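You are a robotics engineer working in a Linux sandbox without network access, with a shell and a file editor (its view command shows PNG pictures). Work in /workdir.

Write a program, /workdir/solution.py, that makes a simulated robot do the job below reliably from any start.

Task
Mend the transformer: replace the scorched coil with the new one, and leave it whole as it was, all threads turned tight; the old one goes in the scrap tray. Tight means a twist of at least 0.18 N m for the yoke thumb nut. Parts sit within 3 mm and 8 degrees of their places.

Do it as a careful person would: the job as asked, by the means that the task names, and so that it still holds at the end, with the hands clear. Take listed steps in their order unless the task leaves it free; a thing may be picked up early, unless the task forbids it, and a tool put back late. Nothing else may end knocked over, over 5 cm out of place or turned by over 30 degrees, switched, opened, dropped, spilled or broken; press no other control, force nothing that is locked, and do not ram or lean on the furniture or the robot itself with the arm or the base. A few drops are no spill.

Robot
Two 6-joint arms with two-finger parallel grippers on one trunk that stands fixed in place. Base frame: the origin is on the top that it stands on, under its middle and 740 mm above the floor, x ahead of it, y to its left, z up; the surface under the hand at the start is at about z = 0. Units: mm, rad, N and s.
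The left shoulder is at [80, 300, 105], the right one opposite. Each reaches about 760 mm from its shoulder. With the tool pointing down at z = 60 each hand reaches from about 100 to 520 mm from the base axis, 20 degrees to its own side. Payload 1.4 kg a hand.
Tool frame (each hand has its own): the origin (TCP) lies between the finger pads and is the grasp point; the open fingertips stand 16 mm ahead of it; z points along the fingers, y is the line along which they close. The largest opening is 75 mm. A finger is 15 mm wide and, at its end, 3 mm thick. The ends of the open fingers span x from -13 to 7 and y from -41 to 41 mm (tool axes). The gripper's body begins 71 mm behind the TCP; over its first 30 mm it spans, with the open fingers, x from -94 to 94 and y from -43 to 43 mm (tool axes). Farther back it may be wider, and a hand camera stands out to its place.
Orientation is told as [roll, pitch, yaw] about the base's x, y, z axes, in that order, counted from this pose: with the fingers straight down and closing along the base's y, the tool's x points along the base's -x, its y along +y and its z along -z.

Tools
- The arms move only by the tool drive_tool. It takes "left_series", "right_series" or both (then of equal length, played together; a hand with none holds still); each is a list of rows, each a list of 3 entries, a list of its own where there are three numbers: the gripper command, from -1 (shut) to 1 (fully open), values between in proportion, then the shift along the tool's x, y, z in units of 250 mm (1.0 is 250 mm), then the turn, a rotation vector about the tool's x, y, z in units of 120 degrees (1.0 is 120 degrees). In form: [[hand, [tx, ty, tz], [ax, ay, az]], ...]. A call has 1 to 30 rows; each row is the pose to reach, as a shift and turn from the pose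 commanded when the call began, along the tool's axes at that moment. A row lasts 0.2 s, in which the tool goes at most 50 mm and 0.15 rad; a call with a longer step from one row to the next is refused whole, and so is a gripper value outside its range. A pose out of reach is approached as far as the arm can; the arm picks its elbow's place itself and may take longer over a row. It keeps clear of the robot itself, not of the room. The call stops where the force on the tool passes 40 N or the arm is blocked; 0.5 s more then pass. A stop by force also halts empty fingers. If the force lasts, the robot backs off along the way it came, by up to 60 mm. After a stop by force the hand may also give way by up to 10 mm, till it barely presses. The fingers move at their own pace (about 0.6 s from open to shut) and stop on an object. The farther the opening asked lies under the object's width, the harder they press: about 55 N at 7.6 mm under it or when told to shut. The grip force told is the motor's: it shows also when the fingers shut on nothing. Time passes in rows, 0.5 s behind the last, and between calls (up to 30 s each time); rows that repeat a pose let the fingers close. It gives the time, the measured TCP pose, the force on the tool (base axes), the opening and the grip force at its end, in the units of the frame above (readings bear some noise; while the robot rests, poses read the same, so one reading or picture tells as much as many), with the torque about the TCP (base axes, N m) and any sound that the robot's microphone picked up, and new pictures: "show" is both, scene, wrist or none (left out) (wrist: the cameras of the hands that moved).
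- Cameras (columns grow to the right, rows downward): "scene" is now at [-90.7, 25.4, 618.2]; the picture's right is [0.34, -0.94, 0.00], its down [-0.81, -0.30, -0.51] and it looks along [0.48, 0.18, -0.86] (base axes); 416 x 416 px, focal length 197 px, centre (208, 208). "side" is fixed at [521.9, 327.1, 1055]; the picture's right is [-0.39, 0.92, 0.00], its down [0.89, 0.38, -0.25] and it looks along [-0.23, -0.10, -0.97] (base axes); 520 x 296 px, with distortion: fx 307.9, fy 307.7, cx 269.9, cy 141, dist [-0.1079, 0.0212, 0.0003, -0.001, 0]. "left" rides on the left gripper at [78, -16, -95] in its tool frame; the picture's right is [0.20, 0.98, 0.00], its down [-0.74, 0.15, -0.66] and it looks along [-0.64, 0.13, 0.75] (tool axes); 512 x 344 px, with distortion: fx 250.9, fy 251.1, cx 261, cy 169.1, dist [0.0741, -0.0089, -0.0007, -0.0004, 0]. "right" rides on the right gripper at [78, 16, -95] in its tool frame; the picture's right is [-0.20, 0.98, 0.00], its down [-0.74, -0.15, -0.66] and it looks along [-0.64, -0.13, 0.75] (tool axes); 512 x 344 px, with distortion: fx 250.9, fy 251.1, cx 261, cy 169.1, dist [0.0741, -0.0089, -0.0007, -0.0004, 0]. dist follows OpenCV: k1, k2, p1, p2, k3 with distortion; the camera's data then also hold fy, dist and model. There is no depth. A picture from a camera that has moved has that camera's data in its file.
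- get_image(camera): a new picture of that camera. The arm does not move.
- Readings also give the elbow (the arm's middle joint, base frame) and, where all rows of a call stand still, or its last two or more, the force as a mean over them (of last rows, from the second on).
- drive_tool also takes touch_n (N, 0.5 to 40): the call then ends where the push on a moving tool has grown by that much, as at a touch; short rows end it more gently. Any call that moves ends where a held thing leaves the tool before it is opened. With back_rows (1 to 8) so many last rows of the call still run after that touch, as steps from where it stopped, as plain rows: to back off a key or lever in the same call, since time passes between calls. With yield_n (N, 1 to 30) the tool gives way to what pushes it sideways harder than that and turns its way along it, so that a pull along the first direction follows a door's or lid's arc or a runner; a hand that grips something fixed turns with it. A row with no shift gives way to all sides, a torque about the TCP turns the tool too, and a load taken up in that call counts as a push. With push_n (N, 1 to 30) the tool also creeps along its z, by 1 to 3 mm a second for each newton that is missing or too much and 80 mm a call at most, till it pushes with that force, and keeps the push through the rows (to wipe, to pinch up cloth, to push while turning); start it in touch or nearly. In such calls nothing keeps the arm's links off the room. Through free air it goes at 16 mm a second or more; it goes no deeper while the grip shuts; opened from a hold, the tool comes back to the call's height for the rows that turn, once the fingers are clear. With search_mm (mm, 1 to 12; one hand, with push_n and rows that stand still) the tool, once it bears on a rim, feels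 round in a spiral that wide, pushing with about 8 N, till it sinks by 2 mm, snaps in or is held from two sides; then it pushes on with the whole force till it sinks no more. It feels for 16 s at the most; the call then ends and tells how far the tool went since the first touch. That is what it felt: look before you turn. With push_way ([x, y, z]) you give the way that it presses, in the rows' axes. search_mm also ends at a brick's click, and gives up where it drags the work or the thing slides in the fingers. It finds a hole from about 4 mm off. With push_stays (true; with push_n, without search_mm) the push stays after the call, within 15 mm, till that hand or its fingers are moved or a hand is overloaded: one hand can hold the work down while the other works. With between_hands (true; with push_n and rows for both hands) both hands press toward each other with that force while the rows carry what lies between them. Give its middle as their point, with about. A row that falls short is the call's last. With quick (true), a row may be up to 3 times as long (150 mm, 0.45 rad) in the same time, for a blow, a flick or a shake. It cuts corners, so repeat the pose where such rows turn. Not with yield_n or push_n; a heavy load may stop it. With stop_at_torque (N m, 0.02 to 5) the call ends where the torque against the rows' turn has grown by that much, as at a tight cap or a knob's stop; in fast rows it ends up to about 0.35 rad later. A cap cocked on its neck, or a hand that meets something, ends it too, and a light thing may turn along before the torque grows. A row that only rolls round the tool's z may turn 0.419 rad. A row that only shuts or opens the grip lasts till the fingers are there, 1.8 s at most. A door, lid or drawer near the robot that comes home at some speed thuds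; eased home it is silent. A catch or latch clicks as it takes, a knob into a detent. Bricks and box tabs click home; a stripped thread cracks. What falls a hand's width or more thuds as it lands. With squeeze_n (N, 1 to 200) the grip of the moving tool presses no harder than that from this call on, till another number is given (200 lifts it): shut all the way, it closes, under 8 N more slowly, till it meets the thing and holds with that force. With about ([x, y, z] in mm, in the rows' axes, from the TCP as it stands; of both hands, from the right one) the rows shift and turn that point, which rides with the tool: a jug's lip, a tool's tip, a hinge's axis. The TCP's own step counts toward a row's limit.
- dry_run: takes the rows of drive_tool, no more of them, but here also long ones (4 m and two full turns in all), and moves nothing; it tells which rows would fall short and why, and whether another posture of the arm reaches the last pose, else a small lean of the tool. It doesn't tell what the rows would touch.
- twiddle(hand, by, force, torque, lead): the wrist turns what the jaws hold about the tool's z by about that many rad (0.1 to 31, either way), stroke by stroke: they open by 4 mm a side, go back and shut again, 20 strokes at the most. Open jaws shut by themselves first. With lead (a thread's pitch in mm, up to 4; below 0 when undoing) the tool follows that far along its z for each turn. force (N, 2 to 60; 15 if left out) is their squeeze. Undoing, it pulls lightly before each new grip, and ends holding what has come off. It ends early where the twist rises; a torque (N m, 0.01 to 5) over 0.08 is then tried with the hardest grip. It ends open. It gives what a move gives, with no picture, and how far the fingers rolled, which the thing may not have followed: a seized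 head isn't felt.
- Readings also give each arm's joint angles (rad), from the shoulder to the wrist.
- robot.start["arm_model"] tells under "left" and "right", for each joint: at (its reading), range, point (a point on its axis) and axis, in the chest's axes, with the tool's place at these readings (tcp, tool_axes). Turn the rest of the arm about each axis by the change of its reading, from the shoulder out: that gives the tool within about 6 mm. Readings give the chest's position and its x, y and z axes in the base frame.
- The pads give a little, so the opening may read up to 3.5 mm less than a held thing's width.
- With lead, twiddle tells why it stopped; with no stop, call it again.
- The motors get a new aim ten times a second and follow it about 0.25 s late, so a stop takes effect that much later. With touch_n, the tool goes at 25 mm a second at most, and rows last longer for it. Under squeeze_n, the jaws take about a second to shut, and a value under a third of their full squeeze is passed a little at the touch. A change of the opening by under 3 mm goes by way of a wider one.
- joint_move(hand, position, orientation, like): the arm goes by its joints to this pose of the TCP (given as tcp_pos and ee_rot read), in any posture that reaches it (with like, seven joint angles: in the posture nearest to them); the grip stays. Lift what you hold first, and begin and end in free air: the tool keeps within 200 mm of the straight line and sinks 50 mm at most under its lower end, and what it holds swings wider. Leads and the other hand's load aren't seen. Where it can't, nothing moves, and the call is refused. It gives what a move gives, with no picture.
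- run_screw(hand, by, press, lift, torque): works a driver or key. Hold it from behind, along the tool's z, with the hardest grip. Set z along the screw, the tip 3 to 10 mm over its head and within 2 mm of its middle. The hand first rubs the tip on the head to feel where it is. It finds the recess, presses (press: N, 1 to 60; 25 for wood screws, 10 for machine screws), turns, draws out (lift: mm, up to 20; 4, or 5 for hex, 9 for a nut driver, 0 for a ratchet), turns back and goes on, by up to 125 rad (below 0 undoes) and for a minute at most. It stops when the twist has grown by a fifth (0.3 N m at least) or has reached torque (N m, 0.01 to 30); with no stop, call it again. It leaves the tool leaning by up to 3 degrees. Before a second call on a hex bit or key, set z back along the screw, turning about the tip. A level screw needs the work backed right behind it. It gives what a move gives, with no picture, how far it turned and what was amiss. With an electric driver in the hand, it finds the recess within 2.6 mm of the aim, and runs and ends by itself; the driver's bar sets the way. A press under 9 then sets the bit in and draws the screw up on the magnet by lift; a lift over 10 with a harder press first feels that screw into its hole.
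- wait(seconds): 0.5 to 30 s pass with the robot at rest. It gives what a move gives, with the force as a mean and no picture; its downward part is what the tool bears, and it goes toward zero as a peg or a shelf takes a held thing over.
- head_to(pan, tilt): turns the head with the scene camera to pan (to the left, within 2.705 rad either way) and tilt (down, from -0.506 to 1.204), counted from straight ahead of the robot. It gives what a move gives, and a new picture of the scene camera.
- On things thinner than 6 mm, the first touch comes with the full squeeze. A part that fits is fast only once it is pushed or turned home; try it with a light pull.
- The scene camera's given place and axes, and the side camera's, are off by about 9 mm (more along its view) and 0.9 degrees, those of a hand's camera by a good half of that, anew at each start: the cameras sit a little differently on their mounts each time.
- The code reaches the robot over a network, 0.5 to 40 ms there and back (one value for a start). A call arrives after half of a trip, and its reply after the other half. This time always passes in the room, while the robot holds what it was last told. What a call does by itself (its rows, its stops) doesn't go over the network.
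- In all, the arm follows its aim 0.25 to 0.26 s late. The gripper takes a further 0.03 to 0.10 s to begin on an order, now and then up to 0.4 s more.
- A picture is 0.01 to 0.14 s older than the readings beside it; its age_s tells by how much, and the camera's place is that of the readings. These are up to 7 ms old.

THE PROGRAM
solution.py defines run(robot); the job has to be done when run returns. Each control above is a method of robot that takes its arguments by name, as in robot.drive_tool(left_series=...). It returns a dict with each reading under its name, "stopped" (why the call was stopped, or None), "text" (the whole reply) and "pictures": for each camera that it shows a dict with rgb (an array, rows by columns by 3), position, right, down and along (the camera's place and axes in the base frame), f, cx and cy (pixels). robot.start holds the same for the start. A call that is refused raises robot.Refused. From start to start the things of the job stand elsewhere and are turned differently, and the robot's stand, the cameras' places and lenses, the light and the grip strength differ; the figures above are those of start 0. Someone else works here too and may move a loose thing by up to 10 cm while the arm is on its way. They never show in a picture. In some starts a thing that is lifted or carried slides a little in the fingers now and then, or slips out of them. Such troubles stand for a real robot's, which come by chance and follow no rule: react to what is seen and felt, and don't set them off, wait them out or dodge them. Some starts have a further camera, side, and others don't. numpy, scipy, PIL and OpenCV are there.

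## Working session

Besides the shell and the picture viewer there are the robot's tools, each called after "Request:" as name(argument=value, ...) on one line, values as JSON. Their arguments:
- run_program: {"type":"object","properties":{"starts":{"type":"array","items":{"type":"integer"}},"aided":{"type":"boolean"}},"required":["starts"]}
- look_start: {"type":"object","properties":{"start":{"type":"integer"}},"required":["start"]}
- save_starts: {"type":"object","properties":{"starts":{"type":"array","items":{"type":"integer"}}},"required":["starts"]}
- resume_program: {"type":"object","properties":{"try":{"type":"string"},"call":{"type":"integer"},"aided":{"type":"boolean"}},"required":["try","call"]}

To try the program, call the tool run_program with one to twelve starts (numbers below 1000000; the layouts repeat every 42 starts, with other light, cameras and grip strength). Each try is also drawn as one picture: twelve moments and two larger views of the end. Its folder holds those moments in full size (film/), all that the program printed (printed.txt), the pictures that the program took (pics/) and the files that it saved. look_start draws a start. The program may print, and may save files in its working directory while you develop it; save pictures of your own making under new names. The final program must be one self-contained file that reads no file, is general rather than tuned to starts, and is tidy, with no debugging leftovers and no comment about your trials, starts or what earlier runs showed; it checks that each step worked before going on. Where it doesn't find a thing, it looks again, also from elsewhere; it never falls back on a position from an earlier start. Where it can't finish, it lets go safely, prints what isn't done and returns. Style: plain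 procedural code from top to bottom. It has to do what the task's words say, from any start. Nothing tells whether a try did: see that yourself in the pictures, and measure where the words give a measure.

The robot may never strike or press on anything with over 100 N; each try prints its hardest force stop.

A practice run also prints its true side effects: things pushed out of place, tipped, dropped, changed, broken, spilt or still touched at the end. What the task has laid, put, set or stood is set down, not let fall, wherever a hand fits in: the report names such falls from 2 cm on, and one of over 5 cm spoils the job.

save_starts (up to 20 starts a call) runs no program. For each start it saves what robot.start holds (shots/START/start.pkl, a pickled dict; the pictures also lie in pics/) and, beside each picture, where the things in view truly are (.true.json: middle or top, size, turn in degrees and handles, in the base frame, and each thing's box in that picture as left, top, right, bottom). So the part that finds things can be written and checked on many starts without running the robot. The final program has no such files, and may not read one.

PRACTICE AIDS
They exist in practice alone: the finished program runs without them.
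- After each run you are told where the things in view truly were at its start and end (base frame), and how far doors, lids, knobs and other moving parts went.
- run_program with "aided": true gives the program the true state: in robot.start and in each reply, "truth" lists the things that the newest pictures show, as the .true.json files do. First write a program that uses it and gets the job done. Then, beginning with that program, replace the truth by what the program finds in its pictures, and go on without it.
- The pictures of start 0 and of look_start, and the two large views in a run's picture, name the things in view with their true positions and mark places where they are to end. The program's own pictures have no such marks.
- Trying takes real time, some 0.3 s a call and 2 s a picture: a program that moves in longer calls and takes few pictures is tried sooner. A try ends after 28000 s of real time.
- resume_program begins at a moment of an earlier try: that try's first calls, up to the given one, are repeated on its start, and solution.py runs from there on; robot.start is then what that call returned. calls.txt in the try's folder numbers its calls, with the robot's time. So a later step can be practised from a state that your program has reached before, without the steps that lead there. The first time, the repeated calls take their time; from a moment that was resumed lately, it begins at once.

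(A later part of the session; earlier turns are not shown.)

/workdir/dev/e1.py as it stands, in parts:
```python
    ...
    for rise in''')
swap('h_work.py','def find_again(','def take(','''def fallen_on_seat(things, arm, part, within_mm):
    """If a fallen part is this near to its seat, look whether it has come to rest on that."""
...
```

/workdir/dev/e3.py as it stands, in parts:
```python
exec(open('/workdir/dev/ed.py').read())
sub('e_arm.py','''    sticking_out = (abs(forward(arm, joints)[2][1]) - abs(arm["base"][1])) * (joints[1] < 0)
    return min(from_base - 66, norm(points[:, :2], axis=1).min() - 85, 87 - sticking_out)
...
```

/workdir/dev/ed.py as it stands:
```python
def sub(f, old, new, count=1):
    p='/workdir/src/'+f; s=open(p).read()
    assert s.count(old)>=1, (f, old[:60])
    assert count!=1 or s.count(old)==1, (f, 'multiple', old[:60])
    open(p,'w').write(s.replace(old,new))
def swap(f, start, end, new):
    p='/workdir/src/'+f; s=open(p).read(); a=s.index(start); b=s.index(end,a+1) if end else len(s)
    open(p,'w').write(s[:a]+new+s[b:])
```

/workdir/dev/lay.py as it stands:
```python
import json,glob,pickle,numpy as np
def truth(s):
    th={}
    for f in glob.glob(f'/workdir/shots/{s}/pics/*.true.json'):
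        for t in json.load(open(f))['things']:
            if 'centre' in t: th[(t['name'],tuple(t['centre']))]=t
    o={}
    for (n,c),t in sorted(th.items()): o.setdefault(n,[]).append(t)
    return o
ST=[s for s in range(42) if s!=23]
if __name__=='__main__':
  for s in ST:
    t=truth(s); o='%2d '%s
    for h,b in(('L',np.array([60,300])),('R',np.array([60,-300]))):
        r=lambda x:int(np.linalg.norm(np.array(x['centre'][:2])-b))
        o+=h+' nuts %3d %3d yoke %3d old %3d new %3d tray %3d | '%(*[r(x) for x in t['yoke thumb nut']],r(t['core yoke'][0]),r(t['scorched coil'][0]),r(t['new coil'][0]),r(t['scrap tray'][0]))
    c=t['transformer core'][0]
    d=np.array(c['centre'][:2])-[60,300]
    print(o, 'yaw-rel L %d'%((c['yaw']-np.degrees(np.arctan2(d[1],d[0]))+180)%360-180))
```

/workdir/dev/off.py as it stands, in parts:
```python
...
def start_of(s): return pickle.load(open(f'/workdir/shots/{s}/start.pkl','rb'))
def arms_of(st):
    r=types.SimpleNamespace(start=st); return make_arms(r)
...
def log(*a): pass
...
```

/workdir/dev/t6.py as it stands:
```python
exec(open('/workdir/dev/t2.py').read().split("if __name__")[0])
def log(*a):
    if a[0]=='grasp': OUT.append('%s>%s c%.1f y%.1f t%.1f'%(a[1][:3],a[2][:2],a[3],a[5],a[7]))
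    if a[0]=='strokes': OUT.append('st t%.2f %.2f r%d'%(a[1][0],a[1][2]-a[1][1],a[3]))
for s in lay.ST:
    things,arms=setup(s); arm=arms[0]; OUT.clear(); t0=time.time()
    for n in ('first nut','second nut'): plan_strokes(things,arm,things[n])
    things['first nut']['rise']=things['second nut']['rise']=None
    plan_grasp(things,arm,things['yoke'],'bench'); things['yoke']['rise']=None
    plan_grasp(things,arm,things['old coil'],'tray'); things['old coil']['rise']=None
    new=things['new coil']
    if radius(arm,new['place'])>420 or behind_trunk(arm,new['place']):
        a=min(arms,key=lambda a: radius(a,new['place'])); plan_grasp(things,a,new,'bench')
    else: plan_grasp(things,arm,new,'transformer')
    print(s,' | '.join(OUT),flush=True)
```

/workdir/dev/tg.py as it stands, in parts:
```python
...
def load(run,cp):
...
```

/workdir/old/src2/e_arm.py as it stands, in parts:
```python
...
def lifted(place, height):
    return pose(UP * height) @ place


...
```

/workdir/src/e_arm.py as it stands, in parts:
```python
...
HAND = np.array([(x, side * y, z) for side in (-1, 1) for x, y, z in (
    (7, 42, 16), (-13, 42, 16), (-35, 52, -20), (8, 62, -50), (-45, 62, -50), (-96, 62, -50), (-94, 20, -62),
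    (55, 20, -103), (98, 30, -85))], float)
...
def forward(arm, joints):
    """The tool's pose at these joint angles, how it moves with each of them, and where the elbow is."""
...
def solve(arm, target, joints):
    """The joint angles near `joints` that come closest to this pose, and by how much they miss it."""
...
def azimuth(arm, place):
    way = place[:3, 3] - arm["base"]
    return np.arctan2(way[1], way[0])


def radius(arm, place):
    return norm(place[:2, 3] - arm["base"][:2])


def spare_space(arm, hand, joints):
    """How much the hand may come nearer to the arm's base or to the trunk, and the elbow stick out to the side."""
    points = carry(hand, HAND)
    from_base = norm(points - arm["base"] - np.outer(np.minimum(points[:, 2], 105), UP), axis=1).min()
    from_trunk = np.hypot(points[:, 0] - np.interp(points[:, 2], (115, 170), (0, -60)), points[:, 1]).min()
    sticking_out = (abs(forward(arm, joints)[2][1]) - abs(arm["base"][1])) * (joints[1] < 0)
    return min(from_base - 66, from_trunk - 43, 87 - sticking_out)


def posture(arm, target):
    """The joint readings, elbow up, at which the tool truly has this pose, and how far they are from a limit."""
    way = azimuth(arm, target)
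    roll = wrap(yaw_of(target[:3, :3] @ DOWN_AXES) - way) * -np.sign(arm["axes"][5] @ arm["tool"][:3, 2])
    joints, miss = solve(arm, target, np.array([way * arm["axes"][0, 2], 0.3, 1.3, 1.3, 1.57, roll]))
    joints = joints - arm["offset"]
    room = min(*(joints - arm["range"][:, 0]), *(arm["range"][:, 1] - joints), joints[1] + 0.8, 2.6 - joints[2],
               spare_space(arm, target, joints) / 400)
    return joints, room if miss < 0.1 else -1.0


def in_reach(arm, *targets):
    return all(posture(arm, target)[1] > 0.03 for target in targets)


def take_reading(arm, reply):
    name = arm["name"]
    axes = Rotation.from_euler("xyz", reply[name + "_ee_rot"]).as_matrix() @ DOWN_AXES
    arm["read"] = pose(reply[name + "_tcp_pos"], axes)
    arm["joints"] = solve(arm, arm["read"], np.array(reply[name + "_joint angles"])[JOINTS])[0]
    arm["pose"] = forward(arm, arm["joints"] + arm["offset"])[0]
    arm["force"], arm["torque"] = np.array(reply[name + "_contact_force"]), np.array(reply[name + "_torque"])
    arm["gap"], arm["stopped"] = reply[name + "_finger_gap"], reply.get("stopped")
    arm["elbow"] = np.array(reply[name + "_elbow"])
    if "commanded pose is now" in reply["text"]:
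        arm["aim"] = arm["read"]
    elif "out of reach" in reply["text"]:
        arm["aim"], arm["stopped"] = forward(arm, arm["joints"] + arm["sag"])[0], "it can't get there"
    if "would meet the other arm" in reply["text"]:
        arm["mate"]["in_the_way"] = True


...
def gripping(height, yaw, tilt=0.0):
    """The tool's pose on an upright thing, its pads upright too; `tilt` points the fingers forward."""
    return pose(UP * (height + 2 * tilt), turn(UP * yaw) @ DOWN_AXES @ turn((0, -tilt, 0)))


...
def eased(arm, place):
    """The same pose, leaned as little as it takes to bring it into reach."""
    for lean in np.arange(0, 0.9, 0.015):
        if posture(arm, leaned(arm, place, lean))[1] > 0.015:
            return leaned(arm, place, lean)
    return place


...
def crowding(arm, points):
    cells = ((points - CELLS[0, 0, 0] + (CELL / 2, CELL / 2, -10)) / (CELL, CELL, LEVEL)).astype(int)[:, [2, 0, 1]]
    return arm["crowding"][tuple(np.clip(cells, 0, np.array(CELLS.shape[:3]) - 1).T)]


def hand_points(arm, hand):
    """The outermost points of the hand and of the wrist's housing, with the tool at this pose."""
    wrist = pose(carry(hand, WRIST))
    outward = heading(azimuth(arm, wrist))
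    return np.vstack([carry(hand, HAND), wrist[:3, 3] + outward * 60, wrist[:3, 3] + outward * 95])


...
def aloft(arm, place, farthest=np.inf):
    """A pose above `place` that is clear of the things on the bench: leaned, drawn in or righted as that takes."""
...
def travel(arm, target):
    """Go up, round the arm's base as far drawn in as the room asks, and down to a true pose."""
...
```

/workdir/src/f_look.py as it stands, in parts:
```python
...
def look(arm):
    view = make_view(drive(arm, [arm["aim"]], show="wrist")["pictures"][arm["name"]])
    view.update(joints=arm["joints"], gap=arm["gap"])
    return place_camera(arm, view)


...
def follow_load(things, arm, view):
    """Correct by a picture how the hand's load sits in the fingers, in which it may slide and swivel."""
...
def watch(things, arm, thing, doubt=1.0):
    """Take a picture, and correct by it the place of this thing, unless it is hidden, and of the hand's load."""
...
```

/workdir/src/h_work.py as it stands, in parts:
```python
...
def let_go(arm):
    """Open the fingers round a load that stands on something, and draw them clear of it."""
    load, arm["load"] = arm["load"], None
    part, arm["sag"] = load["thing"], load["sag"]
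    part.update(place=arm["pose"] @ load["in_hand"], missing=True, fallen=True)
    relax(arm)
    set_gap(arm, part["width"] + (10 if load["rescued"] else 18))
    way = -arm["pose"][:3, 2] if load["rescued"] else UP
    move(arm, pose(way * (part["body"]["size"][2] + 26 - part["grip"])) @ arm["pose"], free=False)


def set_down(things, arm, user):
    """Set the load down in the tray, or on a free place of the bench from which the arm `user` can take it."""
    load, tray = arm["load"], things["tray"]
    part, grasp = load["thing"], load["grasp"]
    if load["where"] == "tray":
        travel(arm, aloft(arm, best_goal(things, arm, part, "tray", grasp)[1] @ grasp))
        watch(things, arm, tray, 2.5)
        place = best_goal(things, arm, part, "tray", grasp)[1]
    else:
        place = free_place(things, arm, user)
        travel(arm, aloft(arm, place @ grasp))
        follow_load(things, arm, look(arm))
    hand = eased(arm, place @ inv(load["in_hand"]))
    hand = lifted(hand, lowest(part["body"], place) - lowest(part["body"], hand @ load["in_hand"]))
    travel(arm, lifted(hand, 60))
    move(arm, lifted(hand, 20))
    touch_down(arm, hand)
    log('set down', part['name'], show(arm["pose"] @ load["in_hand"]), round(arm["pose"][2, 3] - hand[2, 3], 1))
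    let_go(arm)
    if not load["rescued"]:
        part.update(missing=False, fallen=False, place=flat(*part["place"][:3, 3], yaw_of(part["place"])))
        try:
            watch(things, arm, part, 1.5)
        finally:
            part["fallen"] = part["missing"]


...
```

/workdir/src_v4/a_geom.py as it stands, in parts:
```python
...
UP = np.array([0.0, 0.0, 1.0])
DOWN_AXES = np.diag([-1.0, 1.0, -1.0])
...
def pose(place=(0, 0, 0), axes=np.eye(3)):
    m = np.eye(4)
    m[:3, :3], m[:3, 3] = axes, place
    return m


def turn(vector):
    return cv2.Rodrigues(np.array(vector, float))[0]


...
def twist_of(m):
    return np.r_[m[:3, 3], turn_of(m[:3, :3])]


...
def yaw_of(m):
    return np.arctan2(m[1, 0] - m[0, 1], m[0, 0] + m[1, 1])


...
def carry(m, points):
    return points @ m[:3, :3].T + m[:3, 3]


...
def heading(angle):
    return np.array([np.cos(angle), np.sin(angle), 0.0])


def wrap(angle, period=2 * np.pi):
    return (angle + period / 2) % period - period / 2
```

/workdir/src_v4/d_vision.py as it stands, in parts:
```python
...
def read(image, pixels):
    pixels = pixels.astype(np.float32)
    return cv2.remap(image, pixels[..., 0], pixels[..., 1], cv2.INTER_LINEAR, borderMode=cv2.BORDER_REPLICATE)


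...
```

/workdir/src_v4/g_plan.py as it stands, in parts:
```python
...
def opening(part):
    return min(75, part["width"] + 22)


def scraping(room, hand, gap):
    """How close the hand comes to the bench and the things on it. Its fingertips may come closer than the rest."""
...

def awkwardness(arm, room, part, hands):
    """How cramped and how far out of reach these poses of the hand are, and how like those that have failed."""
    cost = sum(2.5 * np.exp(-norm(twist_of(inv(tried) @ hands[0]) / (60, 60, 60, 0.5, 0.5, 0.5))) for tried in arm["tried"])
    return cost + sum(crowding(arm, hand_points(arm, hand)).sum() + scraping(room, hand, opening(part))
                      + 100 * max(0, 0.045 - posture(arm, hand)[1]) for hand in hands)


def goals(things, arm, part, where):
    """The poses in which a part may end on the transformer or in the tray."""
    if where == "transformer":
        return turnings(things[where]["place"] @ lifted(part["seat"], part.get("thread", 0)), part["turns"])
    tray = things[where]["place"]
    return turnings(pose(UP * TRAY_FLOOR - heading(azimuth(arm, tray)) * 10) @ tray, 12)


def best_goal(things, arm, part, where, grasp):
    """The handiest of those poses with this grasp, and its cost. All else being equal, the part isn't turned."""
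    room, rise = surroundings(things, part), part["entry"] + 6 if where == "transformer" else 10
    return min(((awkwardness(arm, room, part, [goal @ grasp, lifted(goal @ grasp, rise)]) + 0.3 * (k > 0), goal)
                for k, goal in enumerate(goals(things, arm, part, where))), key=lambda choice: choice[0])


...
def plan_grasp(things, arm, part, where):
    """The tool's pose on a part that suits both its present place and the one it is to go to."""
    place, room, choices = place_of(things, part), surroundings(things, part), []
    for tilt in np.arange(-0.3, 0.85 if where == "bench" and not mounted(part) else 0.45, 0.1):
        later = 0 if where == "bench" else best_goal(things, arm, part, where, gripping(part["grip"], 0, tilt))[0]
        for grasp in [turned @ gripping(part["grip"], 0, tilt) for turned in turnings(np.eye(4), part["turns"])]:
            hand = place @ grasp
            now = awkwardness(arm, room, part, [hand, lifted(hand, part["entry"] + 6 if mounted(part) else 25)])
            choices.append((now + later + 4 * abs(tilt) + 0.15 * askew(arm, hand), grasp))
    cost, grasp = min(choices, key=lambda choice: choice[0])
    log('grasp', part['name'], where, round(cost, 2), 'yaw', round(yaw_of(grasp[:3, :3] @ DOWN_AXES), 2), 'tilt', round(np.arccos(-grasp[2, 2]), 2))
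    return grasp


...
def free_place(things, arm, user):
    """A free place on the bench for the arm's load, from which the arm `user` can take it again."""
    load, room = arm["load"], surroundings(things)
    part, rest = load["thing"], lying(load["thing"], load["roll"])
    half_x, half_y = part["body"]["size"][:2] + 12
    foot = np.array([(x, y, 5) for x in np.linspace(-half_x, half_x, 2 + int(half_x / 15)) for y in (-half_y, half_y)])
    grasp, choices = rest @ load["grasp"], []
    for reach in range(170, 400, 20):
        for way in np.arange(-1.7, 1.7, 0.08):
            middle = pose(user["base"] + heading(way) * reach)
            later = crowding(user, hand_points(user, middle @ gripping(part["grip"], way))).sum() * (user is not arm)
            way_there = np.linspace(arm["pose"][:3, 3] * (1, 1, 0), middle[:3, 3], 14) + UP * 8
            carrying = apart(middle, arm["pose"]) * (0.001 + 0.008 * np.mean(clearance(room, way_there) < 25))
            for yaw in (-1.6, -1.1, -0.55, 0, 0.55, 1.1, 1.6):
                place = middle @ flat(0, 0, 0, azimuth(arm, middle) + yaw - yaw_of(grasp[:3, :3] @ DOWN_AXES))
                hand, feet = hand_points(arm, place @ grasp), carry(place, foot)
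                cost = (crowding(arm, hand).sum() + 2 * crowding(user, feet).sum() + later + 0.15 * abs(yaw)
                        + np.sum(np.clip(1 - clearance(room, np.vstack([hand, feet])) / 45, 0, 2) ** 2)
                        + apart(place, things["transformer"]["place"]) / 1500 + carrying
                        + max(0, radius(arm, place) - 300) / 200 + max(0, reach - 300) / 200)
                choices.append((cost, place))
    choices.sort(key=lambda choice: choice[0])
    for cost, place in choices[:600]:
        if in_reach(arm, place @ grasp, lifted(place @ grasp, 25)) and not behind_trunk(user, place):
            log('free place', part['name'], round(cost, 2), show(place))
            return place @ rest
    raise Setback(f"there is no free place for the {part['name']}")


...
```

View /workdir/runs/035_start47/film.png

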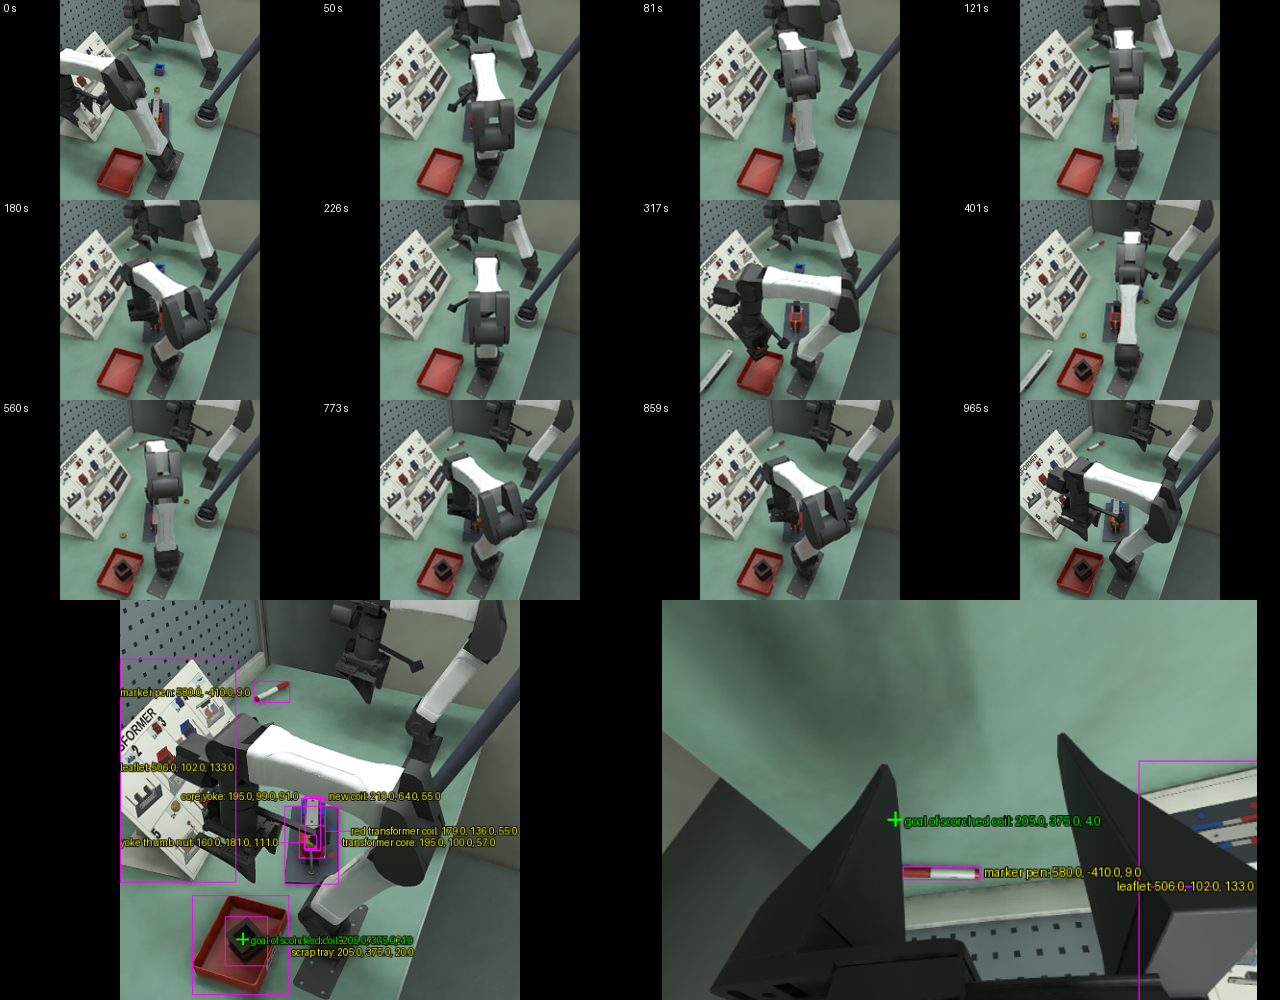

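```bash
cd /workdir && awk '/STEP screw_on \(.second/,/rise/' runs/035_start47/log.txt | cut -c1-200 | grep -v "^#.*wrist" | head -90
```

```text
STEP screw_on ('second nut',)
grasp second nut transformer 0.84 yaw 1.57 tilt 0.0
#314 drive_tool left 17 {'show': 'none'} t 701.8 p [285.4, 238.0, 155.8] [-0.07, 0.0, -1.613] F [-2.3, 0.3, -2.8] T [0.0, 0.03, -0.01] gap 48.1 0.1 []
  watch second nut 0.87 (302.8 238.2 -8.6 | yaw 173.6 lean 0.2) [ -1.15   4.32  -2.3  -57.39  30.96 -26.18]
#316 drive_tool left 14 {'show': 'none'} t 706.1 p [286.6, 238.7, 32.9] [-0.059, -0.009, -1.661] F [0.0, -0.1, 2.1] T [0.05, -0.01, -0.02] gap 48.1 0.0 []
  watch second nut 0.94 (301.9 235.5 -4.7 | yaw 173.6 lean 0.1) [ -1.15   4.32  -2.3  -57.39  30.96 -26.18]
#318 drive_tool left 3 {'show': 'none'} t 708.1 p [286.1, 236.7, 15.7] [-0.061, -0.01, -1.654] F [-0.5, 1.2, 1.5] T [0.05, -0.01, -0.05] gap 48.1 0.0 []
  watch second nut 0.75 (301.4 234.9 -3.1 | yaw 173.6 lean 0.0) [ -1.15   4.32  -2.3  -57.39  30.96 -26.18]
#320 drive_tool left 3 {'show': 'none'} t 710.2 p [284.6, 235.8, 16.9] [-0.066, -0.009, -1.66] F [-0.2, -0.2, -1.8] T [0.01, -0.04, -0.03] gap 48.1 0.1 []
#321 drive_tool left 1 {'show': 'none'} t 711.1 p [284.4, 235.1, 17.0] [-0.066, -0.009, -1.66] F [-0.7, 0.3, 0.5] T [-0.01, 0.02, -0.05] gap 24.4 51.9 []
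#322 drive_tool left 7 {'show': 'none'} t 713.1 p [285.4, 236.9, 40.9] [-0.061, -0.012, -1.654] F [-1.0, 0.3, -1.8] T [-0.01, -0.04, 0.02] gap 24.4 51.8 []
#323 drive_tool left 26 {'show': 'none'} t 719.1 p [164.4, 186.0, 159.2] [-0.072, 0.014, 0.438] F [1.6, 0.4, 0.7] T [-0.01, -0.05, -0.05] gap 24.4 51.8 []
  watch transformer 0.84 (210.4 105.6 -1.9 | yaw -65.9 lean 1.2) [ -1.15   4.32  -2.3  -57.39  30.96 -26.18]
  load 0.93 slid [0.3 0.4 -0.6 | -0.1 -0.4 0.0]
     on thing [-85.9 3.8 138.6 | 2.6 -6.8 -0.3]
#325 drive_tool left 3 {'show': 'none'} t 721.4 p [162.1, 185.3, 148.2] [0.037, 0.052, 0.45] F [-1.4, 1.8, -1.0] T [-0.04, 0.03, 0.0] gap 24.4 52.0 []
  watch transformer 0.84 (210.5 104.9 -1.5 | yaw -65.9 lean 1.1) [ -1.46   4.39  -3.14 -58.09  30.3  -24.99]
  load 0.99 slid [0.4 0.3 -0.6 | -0.1 -0.4 0.0]
     on thing [-87.7 0.5 126.2 | 0.4 -0.8 0.2]
#327 drive_tool left 3 {'show': 'none'} t 723.7 p [162.1, 184.1, 142.5] [0.051, 0.06, 0.442] F [0.3, 0.0, -0.5] T [-0.01, 0.02, 0.04] gap 24.4 51.6 []
  watch transformer 0.83 (211.1 104.5 -1.2 | yaw -65.8 lean 1.1) [ -1.69   4.27  -3.68 -58.65  29.71 -24.41]
  load 0.94 slid [0.4 0.3 -0.6 | -0.1 -0.4 0.0]
     on thing [-86.8 -0.3 120.3 | -0.2 0.0 -0.3]
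#329 drive_tool left 6 {'show': 'none'} t 726.6 p [162.4, 185.0, 134.0] [0.035, 0.051, 0.452] F [0.4, -0.5, 5.1] T [0.01, -0.07, 0.01] gap 24.4 51.9 []
  watch transformer 0.86 (212.8 104.8 -0.9 | yaw -65.5 lean 0.9) [ -1.79   4.12  -4.03 -59.05  29.19 -24.31]
  load 0.97 slid [0.5 0.3 -0.7 | -0.1 -0.4 0.0]
     on thing [-87.1 -0.8 112.2 | 0.3 -0.8 0.1]
FEEL 0
#331 drive_tool left 29 {'show': 'none'} t 734.1 p [161.7, 185.8, 134.1] [0.047, 0.053, 0.447] F [2.9, 0.9, 3.5] T [0.0, 0.01, -0.04] gap 24.4 52.3 []
  watch transformer 0.83 (211.3 103.8 -1.0 | yaw -65.8 lean 0.9) [ -1.56   3.84  -3.79 -59.28  28.57 -24.8 ]
  load 0.97 slid [0.5 0.3 -0.7 | -0.1 -0.4 0.0]
     on thing [-88.5 -0.2 112.3 | 0.3 -0.1 0.0]
FEEL 1
#333 drive_tool left 29 {'show': 'none'} t 741.6 p [160.9, 186.0, 133.9] [0.042, 0.058, 0.452] F [1.7, 0.8, 5.0] T [0.05, 0.0, -0.03] gap 24.4 52.3 []
  watch transformer 0.86 (211.7 103.8 -1.1 | yaw -65.8 lean 0.9) [ -1.62   3.75  -4.13 -59.5   28.24 -24.84]
  load 0.97 slid [0.5 0.2 -0.7 | -0.1 -0.4 0.0]
     on thing [-88.8 -1.0 112.4 | 0.0 -0.4 0.3]
FEEL 2
#335 drive_tool left 29 {'show': 'none'} t 749.1 p [161.4, 185.2, 133.9] [0.037, 0.054, 0.448] F [2.5, -0.5, 5.8] T [-0.01, -0.01, -0.03] gap 24.4 51.5 []
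  watch transformer 0.86 (211.9 103.7 -0.9 | yaw -65.8 lean 0.9) [ -1.65   3.68  -4.46 -59.64  27.9  -24.99]
  load 0.94 slid [0.5 0.3 -0.8 | -0.1 -0.3 0.0]
     on thing [-87.9 -1.0 112.4 | -0.0 -0.7 0.1]
FEEL 3
#337 drive_tool left 29 {'show': 'none'} t 756.6 p [161.7, 185.3, 133.8] [0.035, 0.051, 0.448] F [2.2, 0.2, 6.4] T [0.06, -0.08, -0.01] gap 24.4 51.8 []
  watch transformer 0.83 (211.7 103.5 -0.9 | yaw -65.9 lean 0.8) [ -1.65   3.62  -4.73 -59.73  27.53 -25.17]
  load 0.97 slid [0.5 0.3 -0.7 | -0.1 -0.4 0.0]
     on thing [-87.7 -0.5 112.4 | 0.4 -0.8 0.1]
#339 drive_tool left 3 {'show': 'none'} t 758.8 p [162.2, 184.9, 142.3] [0.033, 0.052, 0.449] F [-0.7, 2.0, -2.0] T [-0.02, 0.01, -0.02] gap 24.4 52.5 []
#340 drive_tool left 3 {'show': 'none'} t 760.0 p [162.4, 184.9, 149.1] [0.047, 0.058, 0.447] F [-1.3, 2.1, -3.0] T [-0.04, 0.02, 0.0] gap 24.4 52.0 []
  watch transformer 0.88 (211.1 103.7 -0.2 | yaw -65.8 lean 0.9) [ -1.67   3.49  -4.99 -59.88  27.22 -25.36]
  load 0.97 slid [0.3 0.3 -0.6 | -0.1 -0.6 0.0]
     on thing [-87.1 0.4 126.8 | 0.2 -0.3 -0.0]
#342 drive_tool left 3 {'show': 'none'} t 762.2 p [161.8, 185.5, 143.9] [0.051, 0.059, 0.45] F [1.2, -1.5, 0.2] T [-0.01, 0.05, 0.0] gap 24.4 52.0 []
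  watch transformer 0.84 (212.3 103.6 -0.1 | yaw -65.7 lean 0.7) [ -1.62   3.26  -5.05 -60.27  26.98 -25.51]
  load 0.94 slid [0.5 0.3 -0.8 | -0.1 -0.4 0.0]
     on thing [-88.1 -0.6 121.8 | -0.1 0.1 -0.1]
#344 drive_tool left 7 {'show': 'none'} t 765.3 p [161.4, 186.5, 134.1] [0.044, 0.056, 0.45] F [1.6, -0.9, 4.8] T [0.07, -0.04, 0.01] gap 24.4 51.9 []
  watch transformer 0.81 (212.2 103.1 -0.1 | yaw -65.7 lean 0.7) [ -1.42   3.16  -4.94 -60.41  26.7  -25.77]
  load 1.0 slid [0.5 0.2 -0.7 | -0.1 -0.4 0.0]
     on thing [-89.1 -0.4 112.1 | 0.1 -0.2 -0.0]
FEEL 0
#346 drive_tool left 29 {'show': 'none'} t 772.8 p [161.7, 185.3, 134.1] [0.049, 0.058, 0.45] F [2.5, 0.4, 1.4] T [0.03, 0.0, -0.06] gap 24.4 52.3 []
  watch transformer 0.84 (211.6 102.6 -0.2 | yaw -65.9 lean 0.7) [ -1.3    3.08  -4.86 -60.49  26.5  -25.96]
  load 0.95 slid [0.5 0.3 -0.8 | -0.1 -0.5 0.0]
     on thing [-88.2 -0.3 112.2 | 0.0 -0.0 0.1]
FEEL 1
#348 drive_tool left 29 {'show': 'none'} t 780.3 p [162.9, 187.0, 129.2] [0.052, 0.052, 0.447] F [1.0, 1.6, -2.0] T [-0.09, -0.02, -0.02] gap 24.3 52.3 []
  watch transformer 0.83 (211.1 102.5 0.0 | yaw -65.9 lean 0.6) [ -1.38   2.93  -4.95 -60.58  26.44 -26.08]
  load 1.0 slid [0.6 0.2 -0.7 | -0.1 -0.5 0.0]
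     on thing [-88.8 1.9 107.2 | 0.5 0.2 0.1]
#350 drive_tool left 3 {'show': 'none'} t 782.6 p [163.1, 186.8, 128.9] [0.047, 0.049, 0.447] F [2.0, -0.4, 4.7] T [0.05, 0.06, -0.03] gap 24.3 51.7 []
#351 drive_tool left 3 {'show': 'none'} t 783.7 p [163.0, 186.7, 128.8] [0.045, 0.047, 0.447] F [1.6, 2.7, 8.5] T [0.03, -0.08, 0.0] gap 24.3 52.1 []
  watch transformer 0.83 (211.5 102.4 -0.4 | yaw -65.9 lean 0.6) [ -1.47   2.75  -5.01 -60.79  26.44 -26.18]
  load 0.97 slid [0.6 0.3 -0.7 | -0.1 -0.6 0.0]
     on thing [-88.8 1.8 107.3 | 0.9 -0.2 0.0]
#353 drive_tool left 1 {'show': 'none'} t 785.6 p [163.0, 186.9, 129.0] [0.045, 0.047, 0.447] F [-0.9, 2.3, -1.2] T [-0.06, -0.01, -0.04] gap 24.3 52.3 []
#354 drive_tool left 1 {'show': 'none'} t 786.5 p [163.3, 186.7, 129.0] [0.044, 0.047, 0.447] F [0.6, 1.3, 0.1] T [0.05, 0.05, -0.03] gap 44.3 0.1 []
#355 drive_tool left 4 {'show': 'none'} t 787.8 p [163.1, 187.2, 150.6] [0.022, 0.042, 0.447] F [0.3, -0.2, -0.6] T [0.05, -0.01, 0.04] gap 44.3 0.2 []
  watch transformer 0.79 (212.5 103.4 -0.1 | yaw -65.7 lean 0.6) [ -1.57   2.56  -5.11 -60.88  26.38 -26.33]
  on seat second nut 0.93 [-0.7 0.8 5.0 | -0.1 -0.2 0.0]
strokes [ 0.   -1.12  1.84] radius 165
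#357 drive_tool left 7 {'show': 'none'} t 791.2 p [161.6, 184.8, 159.3] [-0.094, 0.032, 0.719] F [0.6, -1.1, 1.3] T [-0.02, 0.0, -0.01] gap 48.4 0.1 []
  watch transformer 0.94 (212.3 103.5 -1.2 | yaw -66.1 lean 0.4) [ -1.28   2.43  -4.98 -60.98  26.07 -26.56]
#359 drive_tool left 3 {'show': 'none'} t 793.4 p [162.1, 185.6, 148.7] [0.016, 0.042, 0.707] F [-0.5, 0.1, 0.8] T [0.01, 0.0, 0.03] gap 48.4 0.1 []
  watch transformer 0.91 (211.7 103.5 -1.3 | yaw -66.3 lean 0.3) [ -1.05   2.1   -4.9  -60.96  25.77 -26.72]
#361 drive_tool left 3 {'show': 'none'} t 795.6 p [161.8, 185.8, 129.8] [0.052, 0.044, 0.71] F [0.1, 0.9, 1.0] T [-0.08, 0.03, -0.03] gap 48.4 0.0 []
  watch transformer 0.91 (211.7 102.6 -0.6 | yaw -66.3 lean 0.2) [ -0.97   1.89  -5.11 -61.06  25.47 -26.79]
#363 drive_tool left 3 {'show': 'none'} t 797.8 p [161.2, 187.0, 130.1] [0.056, 0.045, 0.705] F [-1.7, 0.6, -2.5] T [-0.04, -0.06, 0.06] gap 48.4 0.1 []
#364 drive_tool left 23 {'show': 'none', 'quick': True, 'stop_at_torque': 0.25} t 803.4 p [164.9, 194.7, 128.6] [-0.065, 0.002, -2.255] F [1.7, -1.6, 5.6] T [-0.03, -0.03, 0.06] gap 24.6 51.9 []
  rise 5.53
```

```bash
cd /workdir && cat > dev/t8.py <<'EOF'
exec(open('/workdir/dev/off.py').read())
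arm=arms_of(start_of(0))[0]
def col(hand):
    points=carry(hand,HAND); return norm(points - arm["base"] - np.outer(np.minimum(points[:, 2], 105), UP), axis=1).min()
for r in (85,100,115,130,150):
    out=[]
    for yaw in np.arange(0,2.05,0.17):
      for tilt in np.arange(-0.6,0.61,0.15):
        for roll in (0,-0.15,0.15,-0.3,0.3):
            h=pose(arm['base']+heading(0)*r)@gripping(20,yaw,tilt)@pose(axes=turn((roll,0,0)))
            j,_=posture(arm,h); jr=min(*(j-arm['range'][:,0]),*(arm['range'][:,1]-j))
            if jr>0.03 and carry(h,HAND)[2:,2].min()>0: out.append((col(h),yaw,tilt,roll,*j[1:4]))
    out=np.array(out); print(r)
    print(out[np.argsort(-out[:,0])[:3]]); o=out[out[:,3]==0]; print(o[np.argsort(-o[:,0])[:3]])
EOF
python3 dev/t8.py; python3 - <<'EOF'
import pickle
L=pickle.load(open('/workdir/runs/035_start54/log.pkl','rb'))
for l in L:
    if l['n'] in (220,240,258,278,301,302,303,304,305): print(l['n'],l['r']['left_tcp_pos'],l['r']['left_ee_rot'],l['r']['left_joint angles'],l['r']['left_finger_gap'])
EOF
```

```text
85
[[59.18  0.51 -0.45 -0.3   0.1   2.4   1.17]
 [59.17  0.68 -0.45 -0.3   0.1   2.4   1.17]
 [58.79  0.68  0.   -0.3  -0.32  2.56  1.11]]
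[[47.42  0.85  0.    0.   -0.58  2.65  1.07]
 [45.99  0.85 -0.15  0.   -0.4   2.61  1.07]
 [45.27  1.02 -0.15  0.   -0.43  2.62  1.08]]
100
[[72.48  0.68 -0.45 -0.3   0.15  2.34  1.18]
 [70.29  0.51 -0.45 -0.3   0.15  2.34  1.18]
 [67.09  0.68 -0.3  -0.3   0.01  2.4   1.14]]
[[59.51  1.02 -0.3   0.   -0.2   2.54  1.06]
 [56.85  1.02 -0.15  0.   -0.37  2.59  1.04]
 [55.32  0.85  0.    0.   -0.5   2.62  1.03]]
115
[[86.35  0.68 -0.45 -0.3   0.2   2.28  1.19]
 [82.64  0.51 -0.45 -0.3   0.2   2.28  1.19]
 [80.15  0.85 -0.15 -0.3  -0.07  2.41  1.11]]
[[72.77  1.02 -0.3   0.   -0.14  2.49  1.05]
 [69.75  1.02 -0.15  0.   -0.3   2.55  1.02]
 [67.02  1.19 -0.3   0.   -0.19  2.53  1.04]]
130
[[100.54   0.68  -0.45  -0.3    0.25   2.22   1.21]
 [ 95.75   0.51  -0.45  -0.3    0.25   2.21   1.21]
 [ 94.57   0.85  -0.15  -0.3   -0.01   2.35   1.11]]
[[84.43  1.02 -0.3   0.   -0.09  2.45  1.03]
 [83.36  1.02 -0.15  0.   -0.24  2.5   0.99]
 [80.74  1.19 -0.3   0.   -0.13  2.48  1.02]]
150
[[119.32   0.68  -0.45  -0.3    0.31   2.13   1.23]
 [113.95   0.51  -0.45  -0.3    0.32   2.12   1.23]
 [113.87   0.85  -0.3   -0.3    0.18   2.21   1.17]]
[[101.35   1.02  -0.3    0.    -0.02   2.38   1.02]
 [ 99.61   1.19  -0.3    0.    -0.06   2.42   1.01]
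 [ 98.89   1.02  -0.15   0.    -0.16   2.44   0.97]]
220 [147.5, 253.4, 38.0] [-0.024, 0.197, -1.429] [0.869, -0.325, 0.0, 2.501, 1.145, 1.655, -0.55] 47.7
240 [148.6, 261.1, 81.4] [-0.016, 0.117, 0.433] [0.07, -0.468, 0.0, 2.381, 1.323, 1.501, 0.499] 47.7
258 [145.9, 258.6, 98.7] [-0.018, 0.016, 0.384] [0.166, -0.567, 0.0, 2.337, 1.377, 1.548, 0.548] 47.7
278 [161.5, 247.8, 58.5] [-0.028, 0.288, -0.539] [0.478, -0.117, 0.0, 2.295, 1.251, 1.56, -0.058] 47.7
301 [147.4, 252.7, 18.0] [-0.028, 0.187, -1.466] [0.88, -0.298, 0.0, 2.566, 1.044, 1.651, -0.578] 47.7
302 [146.9, 252.3, 18.0] [-0.023, 0.182, -1.471] [0.887, -0.307, 0.0, 2.569, 1.044, 1.651, -0.576] 47.7
303 [147.2, 252.6, 18.0] [-0.025, 0.181, -1.477] [0.885, -0.307, 0.0, 2.569, 1.044, 1.651, -0.581] 24.6
304 [144.8, 254.2, 41.8] [-0.021, 0.181, -1.468] [0.888, -0.367, 0.0, 2.505, 1.166, 1.651, -0.571] 24.6
305 [149.4, 251.5, 48.9] [-0.01, 0.173, -1.405] [0.859, -0.358, 0.0, 2.466, 1.187, 1.651, -0.538] 24.6
```

```bash
cd /workdir && cat > dev/e4.py <<'EOF'
exec(open('/workdir/dev/ed.py').read())
swap('e_arm.py','def spare_space(','def take_reading','''def posture(arm, target):
    """The joint readings, elbow up, at which the tool truly has this pose, and their room to the joints' ends."""
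    way = azimuth(arm, target)
    roll = wrap(yaw_of(target[:3, :3] @ DOWN_AXES) - way) * -np.sign(arm["axes"][5] @ arm["tool"][:3, 2])
    joints, miss = solve(arm, target, np.array([way * arm["axes"][0, 2], 0.3, 1.3, 1.3, 1.57, roll]))
    joints = joints - arm["offset"]
    room = min(*(joints - arm["range"][:, 0]), *(arm["range"][:, 1] - joints), joints[1] + 0.8, 2.6 - joints[2])
    return joints, room if miss < 0.1 else -1.0


def leeway(arm, target):
    """How far a pose is within reach, in rad. The hand has to stay clear of the arm's base and of the trunk, and
    the elbow may not stick out far to the side, where there may be a wall."""
    joints, room = posture(arm, target)
    as_read, _, elbow = forward(arm, joints)
    points = np.vstack([carry(target, HAND), carry(as_read, HAND)])
    from_base = norm(points - arm["base"] - np.outer(np.minimum(points[:, 2], 105), UP), axis=1).min()
    from_trunk = np.hypot(points[:, 0] - np.interp(points[:, 2], (115, 170), (0, -60)), points[:, 1]).min()
    sticking_out = (abs(elbow[1]) - abs(arm["base"][1])) * (joints[1] < 0)
    return min(room, (from_base - 74) / 400, (from_trunk - 43) / 400, (87 - sticking_out) / 400)


def in_reach(arm, *targets):
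    return all(leeway(arm, target) > 0.03 for target in targets)


''')
swap('g_plan.py','def awkwardness(','def goals(','''def like_failed(arm, hand):
    """How like this pose of the hand is to those that have been tried in vain."""
    return sum(np.exp(-norm(twist_of(inv(tried) @ hand) / (60, 60, 60, 0.5, 0.5, 0.5))) for tried in arm["tried"])


def awkwardness(arm, room, part, hands):
    """How cramped and how far out of reach these poses of the hand are, and how like those that have failed."""
    return 2.5 * like_failed(arm, hands[0]) + sum(
        crowding(arm, hand_points(arm, hand)).sum() + scraping(room, hand, opening(part))
        + 100 * max(0, 0.045 - leeway(arm, hand)) for hand in hands)


''')
sub('g_plan.py','''+ max(0, radius(arm, place) - 300) / 200 + max(0, reach - 300) / 200)''',
 '''+ max(0, radius(arm, place) - 300) / 200 + max(0, abs(reach - 260) - 40) / 150
                        + 2.5 * like_failed(arm, place @ grasp))''')
sub('g_plan.py','np.arange(-0.3, 0.85 if','np.arange(-0.4, 0.85 if')
sub('h_work.py','''        follow_load(things, arm, look(arm))
    hand = eased''','''        follow_load(things, arm, look(arm))
    arm["tried"].append(place @ grasp)
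    hand = eased''')
sub('h_work.py','''        place = free_place(things, arm, user)
''','''        place = free_place(things, arm, user)
''')
sub('h_work.py','travel(arm, lifted(hand, 60))','travel(arm, eased(arm, lifted(hand, 60)))')
sub('h_work.py','''    part, arm["sag"] = load["thing"], load["sag"]
    part.update(place=arm["pose"] @ load["in_hand"], missing=True, fallen=True)
    relax''','''    part, arm["sag"], arm["tried"] = load["thing"], load["sag"], []
    part.update(place=arm["pose"] @ load["in_hand"], missing=True, fallen=True)
    relax''')
EOF
python3 dev/e4.py; python3 dev/t6.py src > dev/t6_new.txt;  diff dev/t6_old.txt dev/t6_new.txt; grep -n "tried" src/*.py
```

```text
3c3
< 2 st t0.00 3.70 r159 | st t0.00 3.70 r290 | yok>be c0.1 y3.1 t0.0 | old>tr c0.4 y3.1 t0.0 | new>be c0.1 y3.1 t0.0
---
> 2 st t0.00 3.15 r159 | st t0.00 3.70 r290 | yok>be c0.1 y3.1 t0.0 | old>tr c0.4 y3.1 t0.0 | new>be c0.1 y3.1 t0.0
6c6
< 5 st t0.00 3.70 r328 | st t0.00 3.70 r156 | yok>be c0.0 y0.0 t0.0 | old>tr c0.0 y0.0 t0.0 | new>be c0.0 y0.0 t0.0
---
> 5 st t0.00 3.70 r328 | st t0.00 3.15 r156 | yok>be c0.0 y0.0 t0.0 | old>tr c0.3 y0.0 t0.0 | new>be c0.0 y0.0 t0.0
17c17
< 16 st t0.00 3.70 r257 | st t0.00 3.70 r284 | yok>be c0.2 y3.1 t0.0 | old>tr c0.2 y3.1 t0.0 | new>be c0.1 y0.0 t0.0
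---
> 16 st t0.00 3.70 r257 | st t0.00 3.70 r284 | yok>be c0.2 y3.1 t0.0 | old>tr c0.2 y3.1 t0.0 | new>be c0.1 y-1.6 t0.0
21,22c21,22
< 20 st t0.16 2.96 r398 | st t0.08 3.70 r366 | yok>be c0.2 y0.0 t0.0 | old>tr c0.5 y0.0 t0.0 | new>tr c0.1 y0.0 t0.0
< 21 st t0.00 3.70 r304 | st t0.00 3.70 r211 | yok>be c0.1 y0.0 t0.0 | old>tr c0.4 y0.0 t0.0 | new>be c0.1 y1.6 t0.0
---
> 20 st t0.16 2.96 r398 | st t0.08 3.70 r366 | yok>be c0.2 y0.0 t0.0 | old>tr c0.5 y0.0 t0.0 | new>tr c0.1 y1.6 t0.0
> 21 st t0.00 3.70 r304 | st t0.00 3.70 r211 | yok>be c0.1 y0.0 t0.0 | old>tr c0.4 y0.0 t0.0 | new>be c2.0 y0.0 t0.0
25c25
< 25 st t0.00 3.70 r219 | st t0.00 3.70 r325 | yok>be c0.1 y3.1 t0.0 | old>tr c0.5 y3.1 t0.0 | new>be c0.0 y-1.6 t0.0
---
> 25 st t0.00 3.70 r219 | st t0.00 3.70 r325 | yok>be c0.1 y3.1 t0.0 | old>tr c0.5 y3.1 t0.0 | new>be c0.2 y3.1 t0.0
41c41
< 41 st t0.00 3.70 r199 | st t0.00 3.70 r155 | yok>be c0.2 y0.0 t0.0 | old>tr c0.5 y0.0 t0.0 | new>tr c0.1 y1.6 t0.0
---
> 41 st t0.00 3.70 r199 | st t0.00 3.70 r155 | yok>be c0.3 y3.1 t0.0 | old>tr c0.5 y0.0 t0.0 | new>tr c0.1 y1.6 t0.0
src/e_arm.py:30:           "offset": np.zeros(6), "sag": np.zeros(6), "grip": 1.0, "load": None, "views": [], "tried": [],
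src/g_plan.py:22:    """How like this pose of the hand is to those that have been tried in vain."""
src/g_plan.py:23:    return sum(np.exp(-norm(twist_of(inv(tried) @ hand) / (60, 60, 60, 0.5, 0.5, 0.5))) for tried in arm["tried"])
src/h_work.py:165:        arm["tried"].append(place_of(things, part) @ grasp)
src/h_work.py:178:    arm["tried"] = []
src/h_work.py:187:    part, arm["sag"], arm["tried"] = load["thing"], load["sag"], []
src/h_work.py:207:    arm["tried"].append(place @ grasp)
src/h_work.py:333:                                 or len(arm["tried"]) > 1)
```

```bash
cd /workdir && cat > dev/e5.py <<'EOF'
exec(open('/workdir/dev/ed.py').read())
swap('h_work.py','''    if load["where"] == "tray":
        travel(arm, aloft(arm, best_goal''','''    hand = eased(arm, place @ inv(load["in_hand"]))''','''    place = best_goal(things, arm, part, "tray", grasp)[1] if load["where"] == "tray" else free_place(things, arm, user)
    arm["tried"].append(place @ grasp)
    travel(arm, aloft(arm, place @ grasp))
    if load["where"] == "tray":
        in_tray = inv(tray["place"]) @ place
        watch(things, arm, tray, 2.5)
        place = tray["place"] @ in_tray
    else:
        follow_load(things, arm, look(arm))
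''')
EOF
python3 dev/e5.py; sed -n 195,222p src/h_work.py; ./mk.sh dev/x10.py
```

```text
def set_down(things, arm, user):
    """Set the load down in the tray, or on a free place of the bench from which the arm `user` can take it."""
    load, tray = arm["load"], things["tray"]
    part, grasp = load["thing"], load["grasp"]
    place = best_goal(things, arm, part, "tray", grasp)[1] if load["where"] == "tray" else free_place(things, arm, user)
    arm["tried"].append(place @ grasp)
    travel(arm, aloft(arm, place @ grasp))
    if load["where"] == "tray":
        in_tray = inv(tray["place"]) @ place
        watch(things, arm, tray, 2.5)
        place = tray["place"] @ in_tray
    else:
        follow_load(things, arm, look(arm))
    hand = eased(arm, place @ inv(load["in_hand"]))
    hand = lifted(hand, lowest(part["body"], place) - lowest(part["body"], hand @ load["in_hand"]))
    travel(arm, eased(arm, lifted(hand, 60)))
    move(arm, lifted(hand, 20))
    touch_down(arm, hand)
    log('set down', part['name'], show(arm["pose"] @ load["in_hand"]), round(arm["pose"][2, 3] - hand[2, 3], 1))
    let_go(arm)
    if not load["rescued"]:
        part.update(missing=False, fallen=False, place=flat(*part["place"][:3, 3], yaw_of(part["place"])))
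        try:
            watch(things, arm, part, 1.5)
        finally:
            part["fallen"] = part["missing"]
```

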